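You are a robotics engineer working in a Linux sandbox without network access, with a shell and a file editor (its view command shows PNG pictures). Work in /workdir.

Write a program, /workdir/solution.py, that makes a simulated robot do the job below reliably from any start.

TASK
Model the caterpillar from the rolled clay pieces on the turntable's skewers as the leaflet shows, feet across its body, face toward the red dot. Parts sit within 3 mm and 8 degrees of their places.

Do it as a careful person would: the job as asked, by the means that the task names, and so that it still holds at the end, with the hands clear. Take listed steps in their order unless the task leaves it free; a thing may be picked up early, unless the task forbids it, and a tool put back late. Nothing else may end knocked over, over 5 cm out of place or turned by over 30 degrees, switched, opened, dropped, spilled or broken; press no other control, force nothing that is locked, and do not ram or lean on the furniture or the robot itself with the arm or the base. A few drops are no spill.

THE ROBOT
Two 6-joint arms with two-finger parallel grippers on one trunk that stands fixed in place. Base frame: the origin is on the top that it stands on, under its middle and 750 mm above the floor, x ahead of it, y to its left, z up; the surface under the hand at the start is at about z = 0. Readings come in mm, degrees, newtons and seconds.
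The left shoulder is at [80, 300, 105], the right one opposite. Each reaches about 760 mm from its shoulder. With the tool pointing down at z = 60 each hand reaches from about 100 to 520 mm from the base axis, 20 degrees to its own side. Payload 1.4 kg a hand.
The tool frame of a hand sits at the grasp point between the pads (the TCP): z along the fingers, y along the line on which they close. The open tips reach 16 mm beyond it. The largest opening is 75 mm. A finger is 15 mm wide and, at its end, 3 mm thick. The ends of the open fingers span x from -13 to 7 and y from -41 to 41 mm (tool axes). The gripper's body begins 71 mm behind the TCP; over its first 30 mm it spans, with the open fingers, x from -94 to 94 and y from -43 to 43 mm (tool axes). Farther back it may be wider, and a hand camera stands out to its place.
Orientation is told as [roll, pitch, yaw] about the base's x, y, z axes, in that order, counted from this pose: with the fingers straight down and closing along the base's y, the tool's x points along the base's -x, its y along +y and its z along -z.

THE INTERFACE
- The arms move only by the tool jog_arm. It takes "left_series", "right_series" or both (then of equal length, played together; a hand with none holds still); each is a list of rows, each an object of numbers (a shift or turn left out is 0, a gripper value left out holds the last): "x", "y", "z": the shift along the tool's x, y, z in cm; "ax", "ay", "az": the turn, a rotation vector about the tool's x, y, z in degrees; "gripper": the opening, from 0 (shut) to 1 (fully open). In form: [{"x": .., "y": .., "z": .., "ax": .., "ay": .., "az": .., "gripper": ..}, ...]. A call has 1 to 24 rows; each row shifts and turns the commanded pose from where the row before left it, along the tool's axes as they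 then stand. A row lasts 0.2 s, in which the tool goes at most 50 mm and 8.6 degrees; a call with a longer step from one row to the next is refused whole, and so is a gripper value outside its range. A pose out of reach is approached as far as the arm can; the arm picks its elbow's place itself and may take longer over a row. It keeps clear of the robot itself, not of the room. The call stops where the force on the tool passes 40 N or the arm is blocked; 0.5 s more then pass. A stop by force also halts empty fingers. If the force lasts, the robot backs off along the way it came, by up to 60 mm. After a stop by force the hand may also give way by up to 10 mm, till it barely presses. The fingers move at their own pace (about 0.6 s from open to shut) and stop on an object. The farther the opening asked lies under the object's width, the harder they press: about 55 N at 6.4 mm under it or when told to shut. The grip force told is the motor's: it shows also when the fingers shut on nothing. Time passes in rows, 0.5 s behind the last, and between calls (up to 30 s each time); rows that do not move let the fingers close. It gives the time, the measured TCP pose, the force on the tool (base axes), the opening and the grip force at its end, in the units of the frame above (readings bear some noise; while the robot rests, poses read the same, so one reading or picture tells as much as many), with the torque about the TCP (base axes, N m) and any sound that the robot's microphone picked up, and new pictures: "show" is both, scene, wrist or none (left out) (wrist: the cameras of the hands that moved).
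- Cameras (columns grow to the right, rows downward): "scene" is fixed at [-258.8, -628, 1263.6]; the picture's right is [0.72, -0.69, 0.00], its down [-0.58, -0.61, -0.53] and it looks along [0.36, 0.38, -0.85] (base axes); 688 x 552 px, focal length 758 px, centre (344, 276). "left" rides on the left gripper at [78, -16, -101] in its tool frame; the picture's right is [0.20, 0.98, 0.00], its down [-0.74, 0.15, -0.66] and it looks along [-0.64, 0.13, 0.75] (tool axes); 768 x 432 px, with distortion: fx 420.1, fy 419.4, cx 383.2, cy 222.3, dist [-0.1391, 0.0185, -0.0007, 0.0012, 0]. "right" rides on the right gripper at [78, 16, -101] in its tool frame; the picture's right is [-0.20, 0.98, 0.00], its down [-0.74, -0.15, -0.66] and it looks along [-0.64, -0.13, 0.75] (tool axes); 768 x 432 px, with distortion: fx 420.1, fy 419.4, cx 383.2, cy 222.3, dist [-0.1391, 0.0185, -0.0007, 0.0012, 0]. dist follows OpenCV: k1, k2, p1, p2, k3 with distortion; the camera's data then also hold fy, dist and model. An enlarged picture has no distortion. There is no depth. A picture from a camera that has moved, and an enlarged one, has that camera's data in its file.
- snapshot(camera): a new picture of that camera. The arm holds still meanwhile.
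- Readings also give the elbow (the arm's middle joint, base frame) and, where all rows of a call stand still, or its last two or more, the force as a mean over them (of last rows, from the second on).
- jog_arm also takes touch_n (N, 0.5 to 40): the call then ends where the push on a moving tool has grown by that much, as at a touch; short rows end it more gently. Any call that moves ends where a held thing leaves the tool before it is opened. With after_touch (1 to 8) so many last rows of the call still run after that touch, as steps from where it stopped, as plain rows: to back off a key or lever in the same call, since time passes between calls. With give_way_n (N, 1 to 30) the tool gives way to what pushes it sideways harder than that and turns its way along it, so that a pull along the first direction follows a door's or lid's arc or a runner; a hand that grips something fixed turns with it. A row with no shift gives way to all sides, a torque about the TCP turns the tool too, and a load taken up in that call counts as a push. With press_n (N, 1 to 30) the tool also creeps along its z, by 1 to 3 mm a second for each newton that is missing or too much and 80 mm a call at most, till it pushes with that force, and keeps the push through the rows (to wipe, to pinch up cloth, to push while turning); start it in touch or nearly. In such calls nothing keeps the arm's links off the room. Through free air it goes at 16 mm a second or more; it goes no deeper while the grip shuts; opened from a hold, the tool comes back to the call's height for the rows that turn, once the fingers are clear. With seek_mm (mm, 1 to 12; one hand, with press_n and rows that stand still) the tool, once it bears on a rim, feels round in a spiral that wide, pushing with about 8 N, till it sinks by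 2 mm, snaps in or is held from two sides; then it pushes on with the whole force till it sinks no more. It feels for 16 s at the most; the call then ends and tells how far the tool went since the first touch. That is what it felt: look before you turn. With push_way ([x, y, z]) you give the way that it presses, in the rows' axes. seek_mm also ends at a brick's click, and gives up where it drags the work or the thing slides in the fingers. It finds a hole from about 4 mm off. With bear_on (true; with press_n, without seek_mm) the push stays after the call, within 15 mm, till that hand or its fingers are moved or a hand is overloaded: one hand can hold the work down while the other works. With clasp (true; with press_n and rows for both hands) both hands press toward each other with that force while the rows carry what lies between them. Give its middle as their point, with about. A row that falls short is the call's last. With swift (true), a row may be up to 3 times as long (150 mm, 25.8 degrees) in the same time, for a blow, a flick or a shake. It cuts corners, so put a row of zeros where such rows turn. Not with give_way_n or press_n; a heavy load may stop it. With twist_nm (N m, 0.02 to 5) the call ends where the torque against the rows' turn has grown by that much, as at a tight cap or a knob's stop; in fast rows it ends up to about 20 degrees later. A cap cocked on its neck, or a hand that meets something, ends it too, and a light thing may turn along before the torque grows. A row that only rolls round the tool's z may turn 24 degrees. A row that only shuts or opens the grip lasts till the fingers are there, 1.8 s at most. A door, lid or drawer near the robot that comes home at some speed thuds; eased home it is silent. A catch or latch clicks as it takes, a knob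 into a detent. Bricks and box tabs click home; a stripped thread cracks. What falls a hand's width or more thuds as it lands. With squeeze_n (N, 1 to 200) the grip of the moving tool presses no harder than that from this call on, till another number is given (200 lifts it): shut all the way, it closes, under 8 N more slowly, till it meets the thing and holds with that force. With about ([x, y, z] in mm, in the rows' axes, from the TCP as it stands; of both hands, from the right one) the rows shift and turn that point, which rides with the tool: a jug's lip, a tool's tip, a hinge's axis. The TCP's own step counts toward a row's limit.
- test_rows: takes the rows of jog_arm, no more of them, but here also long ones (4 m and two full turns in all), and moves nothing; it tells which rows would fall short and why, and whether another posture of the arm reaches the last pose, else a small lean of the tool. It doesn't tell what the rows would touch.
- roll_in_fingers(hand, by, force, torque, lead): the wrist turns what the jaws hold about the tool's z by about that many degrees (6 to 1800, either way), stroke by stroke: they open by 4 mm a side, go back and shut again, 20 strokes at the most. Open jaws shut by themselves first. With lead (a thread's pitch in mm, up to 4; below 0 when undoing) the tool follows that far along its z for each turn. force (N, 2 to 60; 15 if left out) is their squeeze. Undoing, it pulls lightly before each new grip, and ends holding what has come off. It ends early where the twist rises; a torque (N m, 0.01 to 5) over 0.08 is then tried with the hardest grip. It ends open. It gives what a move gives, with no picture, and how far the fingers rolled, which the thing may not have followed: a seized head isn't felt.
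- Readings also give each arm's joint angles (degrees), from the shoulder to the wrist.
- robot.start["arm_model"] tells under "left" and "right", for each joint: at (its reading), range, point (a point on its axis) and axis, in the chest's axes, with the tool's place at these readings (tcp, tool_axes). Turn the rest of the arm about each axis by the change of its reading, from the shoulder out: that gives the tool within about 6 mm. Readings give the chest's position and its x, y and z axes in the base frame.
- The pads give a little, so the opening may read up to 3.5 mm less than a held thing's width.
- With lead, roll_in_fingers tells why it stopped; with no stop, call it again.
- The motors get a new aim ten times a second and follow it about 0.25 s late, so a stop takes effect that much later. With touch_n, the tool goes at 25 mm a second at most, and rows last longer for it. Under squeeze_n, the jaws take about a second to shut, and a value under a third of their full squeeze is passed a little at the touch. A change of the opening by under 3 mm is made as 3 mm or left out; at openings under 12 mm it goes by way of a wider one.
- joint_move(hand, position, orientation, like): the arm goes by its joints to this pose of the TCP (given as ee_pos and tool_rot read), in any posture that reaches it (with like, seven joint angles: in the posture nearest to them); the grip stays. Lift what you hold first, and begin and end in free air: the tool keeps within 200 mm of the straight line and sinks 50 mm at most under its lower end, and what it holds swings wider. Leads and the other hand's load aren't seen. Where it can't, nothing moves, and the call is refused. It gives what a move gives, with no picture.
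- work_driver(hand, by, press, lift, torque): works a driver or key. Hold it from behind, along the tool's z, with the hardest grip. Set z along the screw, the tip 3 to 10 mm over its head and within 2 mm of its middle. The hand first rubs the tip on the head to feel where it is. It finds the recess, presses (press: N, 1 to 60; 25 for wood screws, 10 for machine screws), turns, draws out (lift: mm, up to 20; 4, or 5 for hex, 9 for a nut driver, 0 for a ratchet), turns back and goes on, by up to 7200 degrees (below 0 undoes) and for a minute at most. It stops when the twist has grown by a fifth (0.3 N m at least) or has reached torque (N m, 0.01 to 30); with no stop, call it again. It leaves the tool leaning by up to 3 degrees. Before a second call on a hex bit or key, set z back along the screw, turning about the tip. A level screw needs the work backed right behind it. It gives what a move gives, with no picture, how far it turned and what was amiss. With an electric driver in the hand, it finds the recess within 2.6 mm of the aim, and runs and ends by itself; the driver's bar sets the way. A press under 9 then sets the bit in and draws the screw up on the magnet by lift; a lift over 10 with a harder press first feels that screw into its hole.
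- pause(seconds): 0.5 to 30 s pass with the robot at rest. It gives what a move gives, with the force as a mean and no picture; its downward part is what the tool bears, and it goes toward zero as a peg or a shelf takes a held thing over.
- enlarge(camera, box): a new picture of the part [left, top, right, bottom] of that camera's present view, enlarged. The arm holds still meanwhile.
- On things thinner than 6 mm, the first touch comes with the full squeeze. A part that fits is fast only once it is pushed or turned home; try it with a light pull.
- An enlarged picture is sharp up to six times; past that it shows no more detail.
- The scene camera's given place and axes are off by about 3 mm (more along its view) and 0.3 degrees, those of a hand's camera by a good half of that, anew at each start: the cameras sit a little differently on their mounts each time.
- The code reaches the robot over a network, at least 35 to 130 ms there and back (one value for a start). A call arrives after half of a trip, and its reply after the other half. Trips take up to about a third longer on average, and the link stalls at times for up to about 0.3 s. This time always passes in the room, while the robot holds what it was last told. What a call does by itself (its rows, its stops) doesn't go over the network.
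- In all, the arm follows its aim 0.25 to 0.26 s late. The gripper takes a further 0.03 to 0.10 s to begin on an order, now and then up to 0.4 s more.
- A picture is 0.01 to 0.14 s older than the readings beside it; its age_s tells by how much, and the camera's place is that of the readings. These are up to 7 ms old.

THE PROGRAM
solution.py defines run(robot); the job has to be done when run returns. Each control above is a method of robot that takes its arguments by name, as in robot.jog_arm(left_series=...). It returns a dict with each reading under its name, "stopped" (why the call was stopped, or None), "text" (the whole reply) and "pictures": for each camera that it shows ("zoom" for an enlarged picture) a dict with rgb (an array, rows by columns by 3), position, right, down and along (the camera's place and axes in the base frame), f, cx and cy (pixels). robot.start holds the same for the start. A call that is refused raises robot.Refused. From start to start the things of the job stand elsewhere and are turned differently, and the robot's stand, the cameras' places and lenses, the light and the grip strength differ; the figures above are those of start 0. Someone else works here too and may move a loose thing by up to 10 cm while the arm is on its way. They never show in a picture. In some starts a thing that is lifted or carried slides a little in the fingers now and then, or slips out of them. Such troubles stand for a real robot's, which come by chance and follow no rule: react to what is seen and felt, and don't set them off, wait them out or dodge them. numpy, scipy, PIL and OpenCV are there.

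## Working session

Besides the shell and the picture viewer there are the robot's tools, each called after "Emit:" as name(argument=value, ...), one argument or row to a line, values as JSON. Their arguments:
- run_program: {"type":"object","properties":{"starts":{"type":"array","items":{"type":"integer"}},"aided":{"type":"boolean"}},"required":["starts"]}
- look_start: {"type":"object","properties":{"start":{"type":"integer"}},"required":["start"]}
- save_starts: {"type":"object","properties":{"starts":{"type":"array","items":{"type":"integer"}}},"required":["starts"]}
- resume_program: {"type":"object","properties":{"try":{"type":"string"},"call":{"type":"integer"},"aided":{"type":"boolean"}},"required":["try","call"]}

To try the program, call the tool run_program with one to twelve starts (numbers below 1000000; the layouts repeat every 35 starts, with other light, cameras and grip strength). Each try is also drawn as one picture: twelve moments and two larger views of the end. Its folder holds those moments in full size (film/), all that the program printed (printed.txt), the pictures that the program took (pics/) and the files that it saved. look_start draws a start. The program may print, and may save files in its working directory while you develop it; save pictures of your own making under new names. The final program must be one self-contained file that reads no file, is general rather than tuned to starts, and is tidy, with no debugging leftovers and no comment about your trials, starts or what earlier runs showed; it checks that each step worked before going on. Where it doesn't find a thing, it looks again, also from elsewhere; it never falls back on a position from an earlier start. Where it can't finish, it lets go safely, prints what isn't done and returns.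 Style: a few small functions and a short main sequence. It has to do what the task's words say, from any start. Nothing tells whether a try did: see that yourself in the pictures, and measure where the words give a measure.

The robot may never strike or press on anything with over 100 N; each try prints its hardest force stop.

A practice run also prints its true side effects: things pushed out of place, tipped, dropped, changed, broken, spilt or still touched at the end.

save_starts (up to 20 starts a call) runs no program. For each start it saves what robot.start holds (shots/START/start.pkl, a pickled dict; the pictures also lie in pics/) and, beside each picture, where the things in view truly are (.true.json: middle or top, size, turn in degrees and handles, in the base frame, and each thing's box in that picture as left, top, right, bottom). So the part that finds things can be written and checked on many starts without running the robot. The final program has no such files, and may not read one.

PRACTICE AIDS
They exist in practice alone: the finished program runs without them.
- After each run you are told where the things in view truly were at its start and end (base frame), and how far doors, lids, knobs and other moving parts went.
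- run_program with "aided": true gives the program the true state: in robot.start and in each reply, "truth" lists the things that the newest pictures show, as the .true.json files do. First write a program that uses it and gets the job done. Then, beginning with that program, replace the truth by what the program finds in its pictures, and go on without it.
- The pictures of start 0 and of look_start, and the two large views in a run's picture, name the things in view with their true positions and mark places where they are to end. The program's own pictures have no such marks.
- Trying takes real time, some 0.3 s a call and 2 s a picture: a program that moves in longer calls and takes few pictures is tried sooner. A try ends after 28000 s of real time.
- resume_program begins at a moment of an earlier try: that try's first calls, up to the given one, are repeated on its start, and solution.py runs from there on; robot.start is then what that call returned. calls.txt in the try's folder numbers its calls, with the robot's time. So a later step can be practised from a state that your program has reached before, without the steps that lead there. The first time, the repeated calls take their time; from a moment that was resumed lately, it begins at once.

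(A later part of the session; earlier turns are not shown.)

Emit:
run_program(
  starts=[249,251,252,253,256,258,260,266,268,273],
  aided=false,
)

```text
start 249: the program ran to its end; ended at 1720 s after 1118 calls; force stops 0; side effects: none; picture: runs/061_start249/film.png
truly, at the start (base frame, mm): modelling turntable middle [372.0, -39.0, 74.0], turned -90.0 degrees; pair of clay feet middle [164.0, 263.0, 7.0], turned -164.0 degrees; grey clay ball middle [480.0, 333.0, 34.0], turned -129.0 degrees; pair of clay feet middle [199.0, 208.0, 17.0], turned -69.0 degrees; red clay ball middle [355.0, 351.0, 32.0], turned 154.0 degrees; yellow clay bobble middle [164.0, -318.0, 9.0], turned 137.0 degrees; pair of clay feet middle [309.0, 122.0, 17.0], turned -113.0 degrees; cream clay ball middle [383.0, 183.0, 29.0], turned 158.0 degrees; yellow clay bobble middle [287.0, -280.0, 19.0], turned 59.0 degrees; pair of clay feet middle [220.0, 354.0, 17.0], turned 115.0 degrees; brown clay ball middle [371.0, 292.0, 25.0], turned -45.0 degrees; yellow clay bobble middle [227.0, -405.0, 19.0], turned -177.0 degrees; blue clay collar middle [300.0, -436.0, 16.0], turned 153.0 degrees; green clay head middle [431.0, -289.0, 35.0], turned 147.0 degrees; red clay feeler middle [185.0, -142.0, 23.0], turned 155.0 degrees; red clay feeler middle [242.0, -306.0, 16.0], turned -92.0 degrees
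truly, at the end (base frame, mm): modelling turntable middle [372.0, -39.0, 74.0], turned -90.0 degrees; pair of clay feet middle [364.0, -114.0, 53.0], turned -88.0 degrees; grey clay ball middle [368.0, 20.0, 83.0], turned 174.0 degrees; pair of clay feet middle [374.0, -76.0, 53.0], turned -90.0 degrees; red clay ball middle [378.0, -31.0, 81.0], turned 22.0 degrees; yellow clay bobble middle [378.0, -31.0, 112.0], turned 154.0 degrees; pair of clay feet middle [368.0, 20.0, 53.0], turned -88.0 degrees; cream clay ball middle [373.0, -75.0, 78.0], turned 87.0 degrees; yellow clay bobble middle [373.0, -76.0, 105.0], turned 27.0 degrees; pair of clay feet middle [378.0, -31.0, 53.0], turned 89.0 degrees; brown clay ball middle [363.0, -113.0, 74.0], turned -108.0 degrees; yellow clay bobble middle [364.0, -114.0, 99.0], turned 61.0 degrees; blue clay collar middle [368.0, 19.0, 112.0], turned -169.0 degrees; green clay head middle [368.0, 20.0, 143.0], turned -85.0 degrees; red clay feeler middle [369.0, 7.0, 174.0], turned 131.0 degrees; red clay feeler middle [368.0, 33.0, 174.0], turned 177.0 degrees
the pair of feet does not lie as it did; looking again
the pair of feet does not lie as it did; looking again
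The caterpillar is done.

start 251: the program ran to its end; ended at 1136 s after 807 calls; force stops 0; side effects: none; picture: runs/061_start251/film.png
truly, at the start (base frame, mm): modelling turntable middle [376.0, -56.0, 74.0], turned -90.0 degrees; pair of clay feet middle [247.0, 226.0, 17.0], turned 61.0 degrees; grey clay ball middle [344.0, 222.0, 34.0], turned -166.0 degrees; pair of clay feet middle [499.0, 211.0, 17.0], turned 15.0 degrees; red clay ball middle [432.0, 310.0, 32.0], turned 17.0 degrees; yellow clay bobble middle [481.0, -261.0, 19.0], turned 134.0 degrees; pair of clay feet middle [181.0, 39.0, 12.0], turned 132.0 degrees; cream clay ball middle [207.0, 326.0, 29.0], turned 86.0 degrees; yellow clay bobble middle [426.0, -387.0, 19.0], turned -169.0 degrees; pair of clay feet middle [500.0, 303.0, 17.0], turned -159.0 degrees; brown clay ball middle [305.0, 381.0, 15.0], turned -64.0 degrees; yellow clay bobble middle [208.0, -272.0, 19.0], turned 87.0 degrees; blue clay collar middle [311.0, -434.0, 16.0], turned -169.0 degrees; green clay head middle [205.0, -353.0, 35.0], turned -131.0 degrees; red clay feeler middle [422.0, -350.0, 16.0], turned -110.0 degrees; red clay feeler middle [251.0, -330.0, 16.0], turned 90.0 degrees
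truly, at the end (base frame, mm): modelling turntable middle [376.0, -56.0, 74.0], turned -90.0 degrees; pair of clay feet middle [372.0, 2.0, 53.0], turned -92.0 degrees; grey clay ball middle [372.0, 3.0, 83.0], turned 87.0 degrees; pair of clay feet middle [382.0, -48.0, 53.0], turned 89.0 degrees; red clay ball middle [382.0, -47.0, 81.0], turned -29.0 degrees; yellow clay bobble middle [378.0, -93.0, 105.0], turned 88.0 degrees; pair of clay feet middle [367.0, -131.0, 53.0], turned 90.0 degrees; cream clay ball middle [378.0, -92.0, 78.0], turned -91.0 degrees; yellow clay bobble middle [367.0, -131.0, 99.0], turned -96.0 degrees; pair of clay feet middle [378.0, -93.0, 53.0], turned -90.0 degrees; brown clay ball middle [367.0, -131.0, 74.0], turned -82.0 degrees; yellow clay bobble middle [381.0, -48.0, 112.0], turned 131.0 degrees; blue clay collar middle [372.0, 3.0, 112.0], turned 150.0 degrees; green clay head middle [372.0, 3.0, 143.0], turned -90.0 degrees; red clay feeler middle [371.0, 14.0, 174.0], turned -165.0 degrees; red clay feeler middle [370.0, -9.0, 174.0], turned 15.0 degrees
The caterpillar is done.

start 252: the program ran to its end; ended at 1654 s after 1159 calls; force stops 0; side effects: none; picture: runs/061_start252/film.png
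truly, at the start (base frame, mm): modelling turntable middle [376.0, -56.0, 74.0], turned -90.0 degrees; pair of clay feet middle [319.0, 293.0, 17.0], turned -43.0 degrees; grey clay ball middle [237.0, 245.0, 34.0], turned -65.0 degrees; pair of clay feet middle [421.0, 298.0, 17.0], turned 122.0 degrees; red clay ball middle [294.0, 161.0, 32.0], turned 175.0 degrees; pair of clay feet middle [199.0, 135.0, 17.0], turned -7.0 degrees; cream clay ball middle [553.0, 257.0, 19.0], turned 76.0 degrees; yellow clay bobble middle [377.0, -354.0, 19.0], turned 121.0 degrees; pair of clay feet middle [255.0, 335.0, 17.0], turned 31.0 degrees; brown clay ball middle [463.0, 172.0, 25.0], turned 176.0 degrees; yellow clay bobble middle [300.0, -476.0, 9.0], turned 90.0 degrees; blue clay collar middle [299.0, -398.0, 16.0], turned -1.0 degrees; green clay head middle [435.0, -310.0, 35.0], turned -73.0 degrees; red clay feeler middle [254.0, -270.0, 16.0], turned -142.0 degrees; caterpillar ware board middle [356.0, -56.0, 12.0], turned -90.0 degrees; caterpillar leaflet middle [620.0, -70.0, 133.0], turned -90.0 degrees
truly, at the end (base frame, mm): modelling turntable middle [376.0, -56.0, 74.0], turned -90.0 degrees; pair of clay feet middle [372.0, 2.0, 53.0], turned -89.0 degrees; grey clay ball middle [372.0, 3.0, 83.0], turned -141.0 degrees; pair of clay feet middle [382.0, -48.0, 53.0], turned 89.0 degrees; red clay ball middle [382.0, -47.0, 81.0], turned 137.0 degrees; yellow clay bobble middle [367.0, -131.0, 99.0], turned 6.0 degrees; pair of clay feet middle [368.0, -131.0, 53.0], turned 90.0 degrees; cream clay ball middle [378.0, -92.0, 78.0], turned 29.0 degrees; yellow clay bobble middle [378.0, -93.0, 105.0], turned -102.0 degrees; brown clay ball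 middle [367.0, -131.0, 74.0], turned -156.0 degrees; yellow clay bobble middle [382.0, -48.0, 112.0], turned 150.0 degrees; blue clay collar middle [371.0, 3.0, 112.0], turned -25.0 degrees; green clay head middle [371.0, 3.0, 143.0], turned -91.0 degrees; red clay feeler middle [373.0, 16.0, 174.0], turned -108.0 degrees; red clay feeler middle [371.0, -8.0, 174.0], turned -93.0 degrees
the right arm stopped: stopped in row 6 (right hand): the held thing left the tool; the commanded pose is now the measured one; looking again
The caterpillar is done.

start 253: the program ran to its end; ended at 1388 s after 938 calls; force stops 0; side effects: none; picture: runs/061_start253/film.png
truly, at the start (base frame, mm): modelling turntable middle [368.0, -64.0, 74.0], turned -89.0 degrees; grey clay ball middle [206.0, 365.0, 24.0], turned 28.0 degrees; pair of clay feet middle [412.0, 345.0, 11.0], turned 83.0 degrees; red clay ball middle [446.0, 127.0, 32.0], turned -89.0 degrees; yellow clay bobble middle [200.0, -327.0, 19.0], turned 113.0 degrees; pair of clay feet middle [303.0, 150.0, 17.0], turned -100.0 degrees; cream clay ball middle [311.0, 368.0, 20.0], turned 29.0 degrees; yellow clay bobble middle [221.0, -222.0, 19.0], turned 0.0 degrees; pair of clay feet middle [193.0, 57.0, 17.0], turned 104.0 degrees; brown clay ball middle [464.0, 262.0, 25.0], turned -120.0 degrees; yellow clay bobble middle [316.0, -250.0, 19.0], turned 94.0 degrees; blue clay collar middle [448.0, -256.0, 16.0], turned 118.0 degrees; green clay head middle [433.0, -337.0, 35.0], turned -49.0 degrees; red clay feeler middle [401.0, -402.0, 16.0], turned 15.0 degrees; red clay feeler middle [257.0, -435.0, 16.0], turned 41.0 degrees; caterpillar ware board middle [348.0,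 -64.0, 12.0], turned -89.0 degrees
truly, at the end (base frame, mm): modelling turntable middle [368.0, -64.0, 74.0], turned -89.0 degrees; pair of clay feet middle [364.0, -6.0, 53.0], turned 91.0 degrees; grey clay ball middle [364.0, -6.0, 83.0], turned 175.0 degrees; pair of clay feet middle [361.0, -139.0, 53.0], turned -89.0 degrees; red clay ball middle [374.0, -55.0, 81.0], turned -86.0 degrees; yellow clay bobble middle [374.0, -56.0, 112.0], turned -156.0 degrees; pair of clay feet middle [374.0, -56.0, 53.0], turned -89.0 degrees; cream clay ball middle [371.0, -100.0, 78.0], turned -87.0 degrees; yellow clay bobble middle [361.0, -139.0, 99.0], turned 135.0 degrees; pair of clay feet middle [371.0, -100.0, 53.0], turned 92.0 degrees; brown clay ball middle [361.0, -138.0, 74.0], turned 20.0 degrees; yellow clay bobble middle [371.0, -100.0, 105.0], turned 6.0 degrees; blue clay collar middle [363.0, -6.0, 112.0], turned 130.0 degrees; green clay head middle [364.0, -5.0, 143.0], turned -90.0 degrees; red clay feeler middle [364.0, -17.0, 174.0], turned -164.0 degrees; red clay feeler middle [364.0, 7.0, 174.0], turned -51.0 degrees
the cream ball does not thread on; looking again
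The caterpillar is done.

start 256: the program ran to its end; ended at 1220 s after 878 calls; force stops 0; side effects: none; picture: runs/061_start256/film.png
truly, at the start (base frame, mm): modelling turntable middle [376.0, -56.0, 74.0], turned -90.0 degrees; pair of clay feet middle [153.0, 139.0, 7.0], turned -154.0 degrees; grey clay ball middle [368.0, 482.0, 25.0], turned 155.0 degrees; pair of clay feet middle [304.0, 352.0, 14.0], turned 0.0 degrees; red clay ball middle [576.0, 240.0, 22.0], turned -86.0 degrees; yellow clay bobble middle [181.0, -168.0, 9.0], turned 26.0 degrees; pair of clay feet middle [259.0, 194.0, 17.0], turned 75.0 degrees; yellow clay bobble middle [451.0, -329.0, 19.0], turned -57.0 degrees; pair of clay feet middle [254.0, 252.0, 17.0], turned -75.0 degrees; brown clay ball middle [421.0, 139.0, 25.0], turned -116.0 degrees; yellow clay bobble middle [214.0, -239.0, 19.0], turned -107.0 degrees; blue clay collar middle [162.0, -246.0, 6.0], turned 35.0 degrees; green clay head middle [208.0, -334.0, 35.0], turned -88.0 degrees; red clay feeler middle [333.0, -449.0, 15.0], turned 3.0 degrees; red clay feeler middle [307.0, -241.0, 16.0], turned -65.0 degrees; caterpillar ware board middle [356.0, -56.0, 12.0], turned -90.0 degrees
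truly, at the end (base frame, mm): modelling turntable middle [376.0, -56.0, 74.0], turned -90.0 degrees; pair of clay feet middle [378.0, -93.0, 53.0], turned -91.0 degrees; grey clay ball middle [372.0, 3.0, 83.0], turned -149.0 degrees; pair of clay feet middle [368.0, -131.0, 53.0], turned -90.0 degrees; red clay ball middle [381.0, -48.0, 81.0], turned 131.0 degrees; yellow clay bobble middle [381.0, -48.0, 112.0], turned 177.0 degrees; pair of clay feet middle [372.0, 2.0, 53.0], turned 89.0 degrees; cream clay ball middle [377.0, -93.0, 78.0], turned 66.0 degrees; yellow clay bobble middle [377.0, -92.0, 105.0], turned 19.0 degrees; pair of clay feet middle [382.0, -48.0, 53.0], turned -90.0 degrees; brown clay ball middle [367.0, -131.0, 74.0], turned -71.0 degrees; yellow clay bobble middle [367.0, -131.0, 99.0], turned -121.0 degrees; blue clay collar middle [371.0, 2.0, 112.0], turned 97.0 degrees; green clay head middle [372.0, 2.0, 143.0], turned -90.0 degrees; red clay feeler middle [371.0, -10.0, 174.0], turned -61.0 degrees; red clay feeler middle [373.0, 13.0, 174.0], turned 165.0 degrees
The caterpillar is done.

start 258: the program ran to its end; ended at 1514 s after 1017 calls; force stops 0; side effects: none; picture: runs/061_start258/film.png
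truly, at the start (base frame, mm): modelling turntable middle [376.0, -56.0, 74.0], turned -90.0 degrees; pair of clay feet middle [263.0, 247.0, 17.0], turned 71.0 degrees; grey clay ball middle [445.0, 250.0, 34.0], turned -66.0 degrees; pair of clay feet middle [255.0, 116.0, 17.0], turned -145.0 degrees; red clay ball middle [201.0, 308.0, 32.0], turned 176.0 degrees; yellow clay bobble middle [381.0, -443.0, 19.0], turned -57.0 degrees; pair of clay feet middle [155.0, 390.0, 7.0], turned -102.0 degrees; cream clay ball middle [333.0, 371.0, 19.0], turned 132.0 degrees; yellow clay bobble middle [203.0, -145.0, 19.0], turned -86.0 degrees; pair of clay feet middle [204.0, 155.0, 17.0], turned 161.0 degrees; brown clay ball middle [437.0, 149.0, 25.0], turned 79.0 degrees; yellow clay bobble middle [204.0, -228.0, 19.0], turned -96.0 degrees; blue clay collar middle [267.0, -198.0, 16.0], turned 114.0 degrees; green clay head middle [228.0, -308.0, 35.0], turned -129.0 degrees; red clay feeler middle [317.0, -341.0, 16.0], turned -113.0 degrees; red clay feeler middle [435.0, -401.0, 16.0], turned -86.0 degrees
truly, at the end (base frame, mm): modelling turntable middle [376.0, -56.0, 74.0], turned -90.0 degrees; pair of clay feet middle [372.0, 2.0, 53.0], turned -91.0 degrees; grey clay ball middle [372.0, 2.0, 83.0], turned -167.0 degrees; pair of clay feet middle [382.0, -48.0, 53.0], turned -89.0 degrees; red clay ball middle [382.0, -48.0, 81.0], turned 86.0 degrees; yellow clay bobble middle [367.0, -131.0, 99.0], turned 166.0 degrees; pair of clay feet middle [367.0, -131.0, 53.0], turned 91.0 degrees; cream clay ball middle [377.0, -93.0, 78.0], turned -83.0 degrees; yellow clay bobble middle [378.0, -93.0, 105.0], turned -88.0 degrees; pair of clay feet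 middle [378.0, -93.0, 53.0], turned 89.0 degrees; brown clay ball middle [367.0, -131.0, 74.0], turned 177.0 degrees; yellow clay bobble middle [382.0, -48.0, 112.0], turned -174.0 degrees; blue clay collar middle [371.0, 2.0, 112.0], turned 133.0 degrees; green clay head middle [372.0, 2.0, 143.0], turned -90.0 degrees; red clay feeler middle [371.0, 13.0, 174.0], turned -166.0 degrees; red clay feeler middle [372.0, -10.0, 174.0], turned -17.0 degrees
the pair of feet has slipped; looking again
the pair of feet has slipped; looking again
the right arm falls short; looking again
The caterpillar is done.

start 260: the program ran to its end; ended at 1938 s after 1420 calls; force stops 0; side effects: none; picture: runs/061_start260/film.png
truly, at the start (base frame, mm): modelling turntable middle [376.0, -156.0, 74.0], turned -90.0 degrees; pair of clay feet middle [182.0, -50.0, 13.0], turned 84.0 degrees; grey clay ball middle [224.0, 187.0, 34.0], turned 175.0 degrees; pair of clay feet middle [210.0, -181.0, 17.0], turned -88.0 degrees; red clay ball middle [420.0, 228.0, 32.0], turned -148.0 degrees; yellow clay bobble middle [372.0, -391.0, 19.0], turned -73.0 degrees; pair of clay feet middle [272.0, 270.0, 7.0], turned -43.0 degrees; cream clay ball middle [548.0, 151.0, 19.0], turned 62.0 degrees; yellow clay bobble middle [162.0, -396.0, 9.0], turned 79.0 degrees; pair of clay feet middle [188.0, 107.0, 11.0], turned -4.0 degrees; brown clay ball middle [369.0, 107.0, 25.0], turned 150.0 degrees; yellow clay bobble middle [439.0, -429.0, 19.0], turned -116.0 degrees; blue clay collar middle [208.0, -93.0, 16.0], turned -52.0 degrees; green clay head middle [224.0, -435.0, 35.0], turned -90.0 degrees; red clay feeler middle [319.0, -402.0, 16.0],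 turned -80.0 degrees; red clay feeler middle [294.0, -378.0, 16.0], turned -23.0 degrees
truly, at the end (base frame, mm): modelling turntable middle [376.0, -156.0, 74.0], turned -90.0 degrees; pair of clay feet middle [367.0, -231.0, 53.0], turned -90.0 degrees; grey clay ball middle [372.0, -97.0, 83.0], turned 165.0 degrees; pair of clay feet middle [372.0, -97.0, 53.0], turned -89.0 degrees; red clay ball middle [381.0, -148.0, 81.0], turned 175.0 degrees; yellow clay bobble middle [368.0, -231.0, 99.0], turned 166.0 degrees; pair of clay feet middle [378.0, -193.0, 53.0], turned -90.0 degrees; cream clay ball middle [378.0, -193.0, 78.0], turned -8.0 degrees; yellow clay bobble middle [381.0, -148.0, 112.0], turned -172.0 degrees; pair of clay feet middle [382.0, -148.0, 53.0], turned -91.0 degrees; brown clay ball middle [368.0, -230.0, 74.0], turned 136.0 degrees; yellow clay bobble middle [378.0, -192.0, 105.0], turned -91.0 degrees; blue clay collar middle [372.0, -98.0, 112.0], turned -132.0 degrees; green clay head middle [372.0, -97.0, 143.0], turned -89.0 degrees; red clay feeler middle [371.0, -84.0, 174.0], turned 43.0 degrees; red clay feeler middle [373.0, -109.0, 174.0], turned 4.0 degrees
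the pair of feet has slipped; looking again
The caterpillar is done.

start 266: the program ran to its end; ended at 1330 s after 908 calls; force stops 0; side effects: none; picture: runs/061_start266/film.png
truly, at the start (base frame, mm): modelling turntable middle [376.0, -56.0, 74.0], turned -90.0 degrees; pair of clay feet middle [415.0, 339.0, 17.0], turned 121.0 degrees; grey clay ball middle [335.0, 183.0, 34.0], turned 99.0 degrees; pair of clay feet middle [198.0, 330.0, 17.0], turned 71.0 degrees; red clay ball middle [349.0, 383.0, 22.0], turned -22.0 degrees; yellow clay bobble middle [335.0, -212.0, 19.0], turned -175.0 degrees; pair of clay feet middle [203.0, 112.0, 17.0], turned 119.0 degrees; cream clay ball middle [197.0, 245.0, 29.0], turned -4.0 degrees; yellow clay bobble middle [402.0, -286.0, 19.0], turned -44.0 degrees; pair of clay feet middle [405.0, 221.0, 17.0], turned 92.0 degrees; brown clay ball middle [432.0, 162.0, 25.0], turned 106.0 degrees; yellow clay bobble middle [172.0, -290.0, 9.0], turned 136.0 degrees; blue clay collar middle [173.0, -199.0, 6.0], turned 142.0 degrees; green clay head middle [386.0, -442.0, 35.0], turned -76.0 degrees; red clay feeler middle [281.0, -423.0, 16.0], turned 34.0 degrees; red clay feeler middle [477.0, -315.0, 16.0], turned 36.0 degrees
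truly, at the end (base frame, mm): modelling turntable middle [376.0, -56.0, 74.0], turned -90.0 degrees; pair of clay feet middle [382.0, -48.0, 53.0], turned 89.0 degrees; grey clay ball middle [371.0, 2.0, 83.0], turned 81.0 degrees; pair of clay feet middle [368.0, -131.0, 53.0], turned 89.0 degrees; red clay ball middle [382.0, -47.0, 81.0], turned -80.0 degrees; yellow clay bobble middle [378.0, -93.0, 105.0], turned -28.0 degrees; pair of clay feet middle [378.0, -93.0, 53.0], turned 90.0 degrees; cream clay ball middle [378.0, -93.0, 78.0], turned -42.0 degrees; yellow clay bobble middle [368.0, -131.0, 99.0], turned 119.0 degrees; pair of clay feet middle [372.0, 2.0, 53.0], turned 90.0 degrees; brown clay ball middle [368.0, -131.0, 74.0], turned -139.0 degrees; yellow clay bobble middle [382.0, -48.0, 112.0], turned -33.0 degrees; blue clay collar middle [371.0, 2.0, 112.0], turned 176.0 degrees; green clay head middle [371.0, 3.0, 143.0], turned -92.0 degrees; red clay feeler middle [370.0, -9.0, 174.0], turned 16.0 degrees; red clay feeler middle [372.0, 14.0, 174.0], turned -25.0 degrees
The caterpillar is done.

start 268: the program ran to its end; ended at 1535 s after 935 calls; force stops 0; side effects: none; picture: runs/061_start268/film.png
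truly, at the start (base frame, mm): modelling turntable middle [376.0, -56.0, 74.0], turned -90.0 degrees; grey clay ball middle [137.0, 282.0, 25.0], turned 51.0 degrees; pair of clay feet middle [409.0, 196.0, 17.0], turned 51.0 degrees; red clay ball middle [541.0, 237.0, 22.0], turned -27.0 degrees; yellow clay bobble middle [348.0, -259.0, 19.0], turned -135.0 degrees; pair of clay feet middle [387.0, 411.0, 7.0], turned 72.0 degrees; cream clay ball middle [139.0, 65.0, 19.0], turned 11.0 degrees; yellow clay bobble middle [313.0, -417.0, 19.0], turned -122.0 degrees; pair of clay feet middle [301.0, 293.0, 17.0], turned 14.0 degrees; brown clay ball middle [270.0, 384.0, 15.0], turned -11.0 degrees; yellow clay bobble middle [487.0, -299.0, 19.0], turned 126.0 degrees; blue clay collar middle [191.0, -224.0, 14.0], turned -19.0 degrees; green clay head middle [204.0, -315.0, 35.0], turned 180.0 degrees; red clay feeler middle [215.0, -422.0, 16.0], turned 105.0 degrees; red clay feeler middle [280.0, -251.0, 16.0], turned -133.0 degrees; caterpillar ware board middle [356.0, -56.0, 12.0], turned -90.0 degrees
truly, at the end (base frame, mm): modelling turntable middle [376.0, -56.0, 74.0], turned -90.0 degrees; pair of clay feet middle [377.0, -93.0, 53.0], turned 91.0 degrees; grey clay ball middle [372.0, 2.0, 83.0], turned -84.0 degrees; pair of clay feet middle [382.0, -48.0, 53.0], turned 91.0 degrees; red clay ball middle [727.0, 280.0, 22.0], turned 126.0 degrees; yellow clay bobble middle [348.0, -259.0, 19.0], turned -135.0 degrees; pair of clay feet middle [368.0, -131.0, 53.0], turned 89.0 degrees; yellow clay bobble middle [313.0, -417.0, 19.0], turned -122.0 degrees; pair of clay feet middle [373.0, 2.0, 53.0], turned 92.0 degrees; brown clay ball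 middle [270.0, 384.0, 15.0], turned -11.0 degrees; yellow clay bobble middle [487.0, -299.0, 19.0], turned 126.0 degrees; blue clay collar middle [191.0, -224.0, 13.0], turned -19.0 degrees; green clay head middle [204.0, -315.0, 35.0], turned 180.0 degrees; red clay feeler middle [215.0, -422.0, 16.0], turned 105.0 degrees; red clay feeler middle [280.0, -251.0, 16.0], turned -133.0 degrees
the left arm stopped: stopped in row 5 (left hand): the held thing left the tool; the commanded pose is now the measured one; looking again
the left arm falls short; looking again
the fingers missed the red ball; looking again
the fingers missed the red ball; looking again
the fingers missed the red ball; looking again
the left arm falls short; looking again
the left arm falls short; looking again
the fingers missed the red ball; looking again
the left arm falls short; looking again
the left arm falls short; looking again
Not done. Missing: ['red ball', 'cream ball', 'brown ball', 'bobble', 'bobble', 'bobble', 'collar', 'head', 'feeler', 'feeler']. Not seen to sit true: [].

start 273: the program ran to its end; ended at 1336 s after 920 calls; force stops 0; side effects: none; picture: runs/061_start273/film.png
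truly, at the start (base frame, mm): modelling turntable middle [376.0, -56.0, 74.0], turned -90.0 degrees; pair of clay feet middle [209.0, -21.0, 17.0], turned -136.0 degrees; grey clay ball middle [409.0, 227.0, 34.0], turned -46.0 degrees; pair of clay feet middle [332.0, 148.0, 17.0], turned -102.0 degrees; red clay ball middle [456.0, 134.0, 32.0], turned -90.0 degrees; yellow clay bobble middle [209.0, -345.0, 19.0], turned 28.0 degrees; pair of clay feet middle [348.0, 342.0, 17.0], turned 119.0 degrees; cream clay ball middle [506.0, 213.0, 29.0], turned -58.0 degrees; yellow clay bobble middle [443.0, -436.0, 19.0], turned 111.0 degrees; pair of clay feet middle [227.0, 289.0, 17.0], turned -162.0 degrees; brown clay ball middle [456.0, 336.0, 25.0], turned -10.0 degrees; yellow clay bobble middle [404.0, -224.0, 19.0], turned 128.0 degrees; blue clay collar middle [341.0, -269.0, 16.0], turned -179.0 degrees; green clay head middle [493.0, -324.0, 35.0], turned -104.0 degrees; red clay feeler middle [257.0, -437.0, 16.0], turned -19.0 degrees; red clay feeler middle [398.0, -428.0, 16.0], turned 29.0 degrees
truly, at the end (base frame, mm): modelling turntable middle [376.0, -56.0, 74.0], turned -90.0 degrees; pair of clay feet middle [367.0, -131.0, 53.0], turned 90.0 degrees; grey clay ball middle [371.0, 2.0, 83.0], turned -157.0 degrees; pair of clay feet middle [372.0, 3.0, 53.0], turned -90.0 degrees; red clay ball middle [381.0, -48.0, 81.0], turned -150.0 degrees; yellow clay bobble middle [368.0, -131.0, 99.0], turned -4.0 degrees; pair of clay feet middle [382.0, -47.0, 53.0], turned 92.0 degrees; cream clay ball middle [377.0, -93.0, 78.0], turned 98.0 degrees; yellow clay bobble middle [377.0, -93.0, 105.0], turned 124.0 degrees; pair of clay feet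 middle [377.0, -93.0, 53.0], turned -89.0 degrees; brown clay ball middle [368.0, -131.0, 74.0], turned 123.0 degrees; yellow clay bobble middle [382.0, -48.0, 112.0], turned -84.0 degrees; blue clay collar middle [371.0, 2.0, 112.0], turned 163.0 degrees; green clay head middle [371.0, 2.0, 143.0], turned -91.0 degrees; red clay feeler middle [371.0, -10.0, 174.0], turned 15.0 degrees; red clay feeler middle [372.0, 16.0, 174.0], turned -24.0 degrees
the left arm stopped: stopped in row 10 (left hand): the held thing left the tool; the commanded pose is now the measured one; looking again
The caterpillar is done.
```

View /workdir/runs/061_start268/film.png

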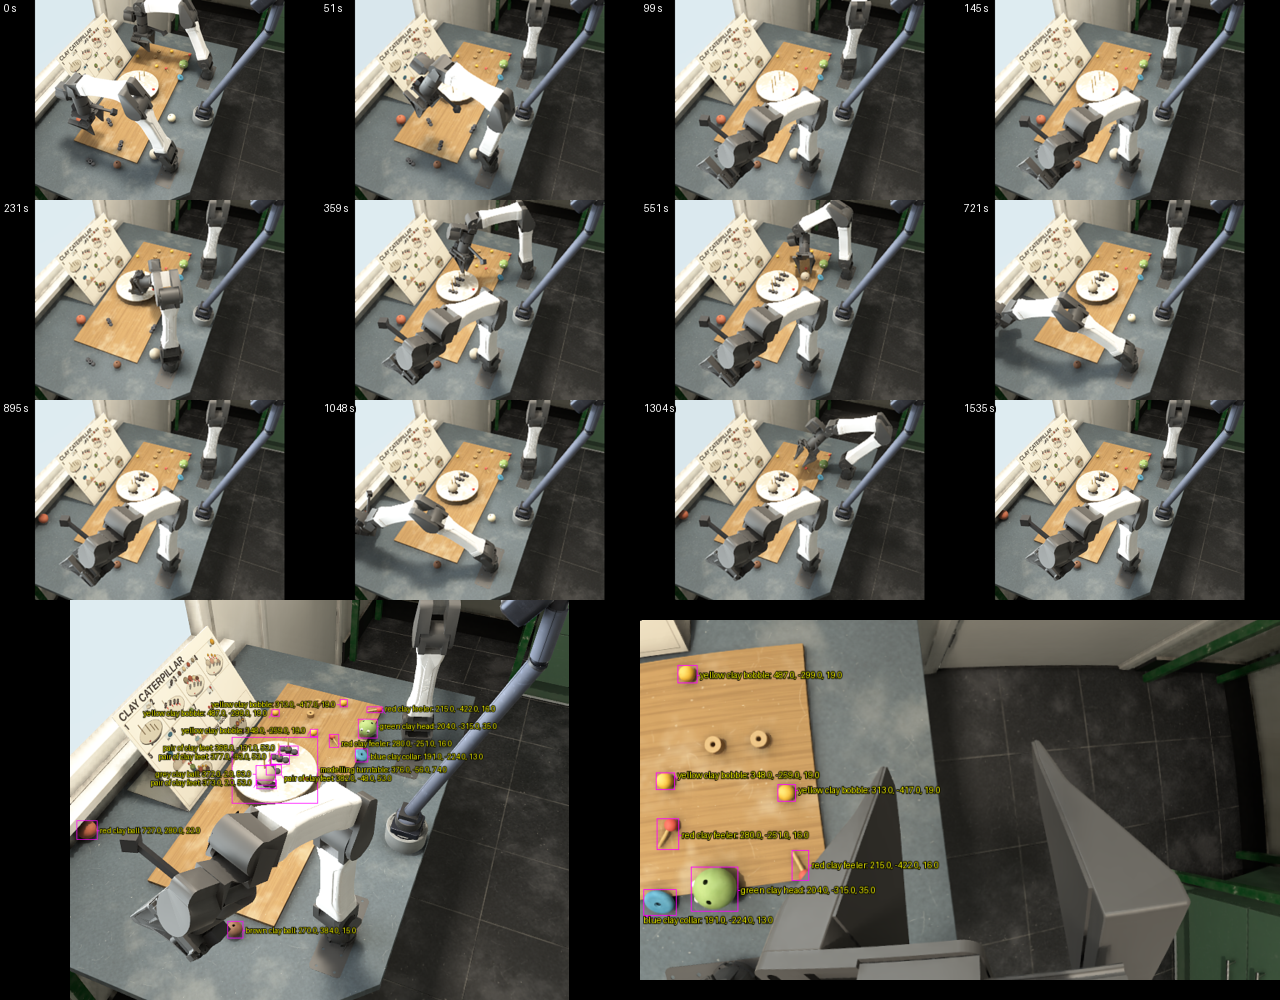

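```bash
cd /workdir; ls runs/061_start268 runs/061_start268/pics | head -20; ls runs/061_start268/pics | wc -l; head -5 runs/061_start268/calls.txt | cut -c1-300; grep -n -i "left the tool\|stopped" runs/061_start268/calls.txt | cut -c1-200 | head -20; sed -n 60,180p src/d_arm.py
```

```text
runs/061_start268:
calls.txt
film
film.png
pics
printed.txt
solution.py

runs/061_start268/pics:
000_left.json
000_left.png
000_right.json
000_right.png
000_scene.json
000_scene.png
011_zoom.json
011_zoom.png
013_zoom.json
013_zoom.png
015_zoom.json
696
1 5.5 s jog_arm
2 6.3 s jog_arm
3 7.2 s jog_arm
4 12.7 s jog_arm
5 13.5 s jog_arm
        return self.width() > 8

    def base(self):
        return BASES[self.side] @ twist(self.errors[..., :6])

    def mount(self):
        return self.given_mount @ twist(self.errors[..., 16:])

    def joint_errors(self, q):
        return np.insert(self.errors[..., 6:11] + self.errors[..., 11:16] * gravity_torques(q)[1:], 0, 0, -1)

    def joints(self):
        q = backward(BASES[self.side], self.reading())
        return q + self.joint_errors(q)

    def tool(self):
        return forward(self.base(), self.joints())

    def eye(self):
        return self.tool() @ self.mount()

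    def limits(self, margin=0):
        zeros = np.r_[0, self.errors[6:11]]
        return LOWEST + zeros + margin, HIGHEST + zeros - margin

    def room(self, q):
        lowest, highest = self.limits()
        return np.minimum(q - lowest, highest - q).min(-1)

    def learn(self, fit, truth):
        """A Kalman step from a thing that was seen at fit.pose and stands at truth; False if that cannot be."""
        seen, start, count = inv(self.eye()) @ fit.pose, self.errors, len(DOUBTS)
        noise = np.linalg.inv(fit.certainty) + np.diag(PLAY ** 2)
        for _ in range(3):
            errors = self.errors
            self.errors = errors + np.vstack([np.zeros(count), np.eye(count) * 1e-3])
            misses = untwist(inv(truth) @ self.eye() @ seen)
            slopes = (misses[1:] - misses[0]).T / 1e-3
            miss = misses[0] + slopes @ (start - errors)
            spread = slopes @ self.doubt @ slopes.T + noise
            gain = self.doubt @ slopes.T @ np.linalg.inv(spread)
            self.errors = start - gain @ miss
        if miss @ np.linalg.solve(spread, miss) > 8 ** 2:
            self.errors = start
            return False
        self.doubt = self.doubt - gain @ slopes @ self.doubt
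        return True

    def jog(self, rows, **options):
        try:
            self.reply = self.robot.jog_arm(**{self.side + '_series': rows}, **options)
        except self.robot.Refused as refusal:
            raise Trouble(f'the {self.side} arm refused: {refusal}') from refusal
        if self.reply['stopped']:
            raise Stopped(f"the {self.side} arm stopped: {self.reply['stopped']}")

    def as_read(self, path):
        """The readings along true joint angles that begin at the present ones."""
        poses = forward(BASES[self.side], np.array([q - self.joint_errors(q - self.joint_errors(q)) for q in path]))
        poses[0] = self.reading()
        return poses

    def reaches(self, tools):
        """Whether the robot's own body leaves the way through these tool poses free."""
        first, *rest = backward(self.base(), np.array(tools))
        rows = rows_through(self.as_read([*np.linspace(self.joints(), first, 14), *rest]))
        with suppress(self.robot.Refused):
            return 'short' not in self.robot.test_rows(**{self.side + '_series': rows})['text']

    def follow(self, path, step, **options):
        poses = self.as_read(path)
        steps = untwist(inv(poses[:-1]) @ poses[1:])
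        time = np.r_[0, np.cumsum(np.maximum(norm(steps[:, :3]) / step, norm(steps[:, 3:]) / 7) + 1e-9)]
        index, share = np.divmod(np.interp(np.linspace(0, time[-1], int(time[-1]) + 2), time, range(len(poses))), 1)
        index = index.astype(int)
        poses = poses[index] @ twist(np.vstack([steps, np.zeros(6)])[index] * share[:, None])
        for first in range(0, len(poses) - 1, 24):
            leg = poses[first:first + 25]
            self.jog(rows_through(leg), **options)
            if gap(self.reading(), leg[-1])[0] > 25:
                raise OutOfReach(f'the {self.side} arm falls short')

    def straight(self, goal, within=np.inf, step=15, **options):
        """Go in a straight line, then take up what the soft joints leave of the way; if held up, stop pushing."""
        way = untwist(inv(self.tool()) @ goal)
        path = backward(self.base(), self.tool() @ twist(np.linspace(0, way, 2 + int(norm(way[:3]) / 10))))
        if self.room(path[-1]) < -2:
            raise OutOfReach(f'the {self.side} arm cannot reach there')
        free, lead = self.force(), np.zeros(3)
        self.follow(path, step, **options)
        for _ in range(7):
            miss = apply(inv(self.tool()), goal[:3, 3])
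            lead += miss
            if norm(miss) < within:
                return
            if min(norm(self.force()), norm(self.force() - free)) > 4.5 or norm(lead) > 20:
                return self.jog(rows_through(pose([lead / 2, 0 * lead])))
            self.jog(rows_through(pose([0 * miss, miss])), **options)

    def shift(self, by):
        self.jog(rows_through(pose(np.linspace(0, by @ self.tool()[:3, :3], 7))))

    def grip(self, width, squeeze=5):
        self.jog([{'gripper': float(np.clip(width / 75, 0, 1))}], squeeze_n=squeeze)

    def look(self, point=None, radius=40):
        """A picture of the whole view, or one enlarged to show so many mm round a point."""
        size = np.array(self.lens['rgb'].shape[1::-1])
        middle = half = size / 2
        if point is not None:
            seen = apply(inv(self.eye()), point)
            flat = seen[:2] / seen[2]
            middle = flat * np.polyval([*self.lens['dist'][1::-1], 1], flat @ flat) * self.lens['f']
            half = half * np.clip(radius * self.lens['f'] / seen[2] / half[1], 1 / 6, 1)
            middle = np.clip(middle + [self.lens['cx'], self.lens['cy']], half, size - half)
        box = np.r_[middle - half, middle + half].round().astype(int).tolist()
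        shot = self.robot.enlarge(camera=self.side, box=box)['pictures']['zoom']
        picture = Picture(shot, self.eye(), [(hand_shapes(self.width()), self.tool())], self.cast)
        if self.load and point is None:
            return picture.behind(self.load.kind.solids, self.tool() @ self.load.pose)
        return picture
```

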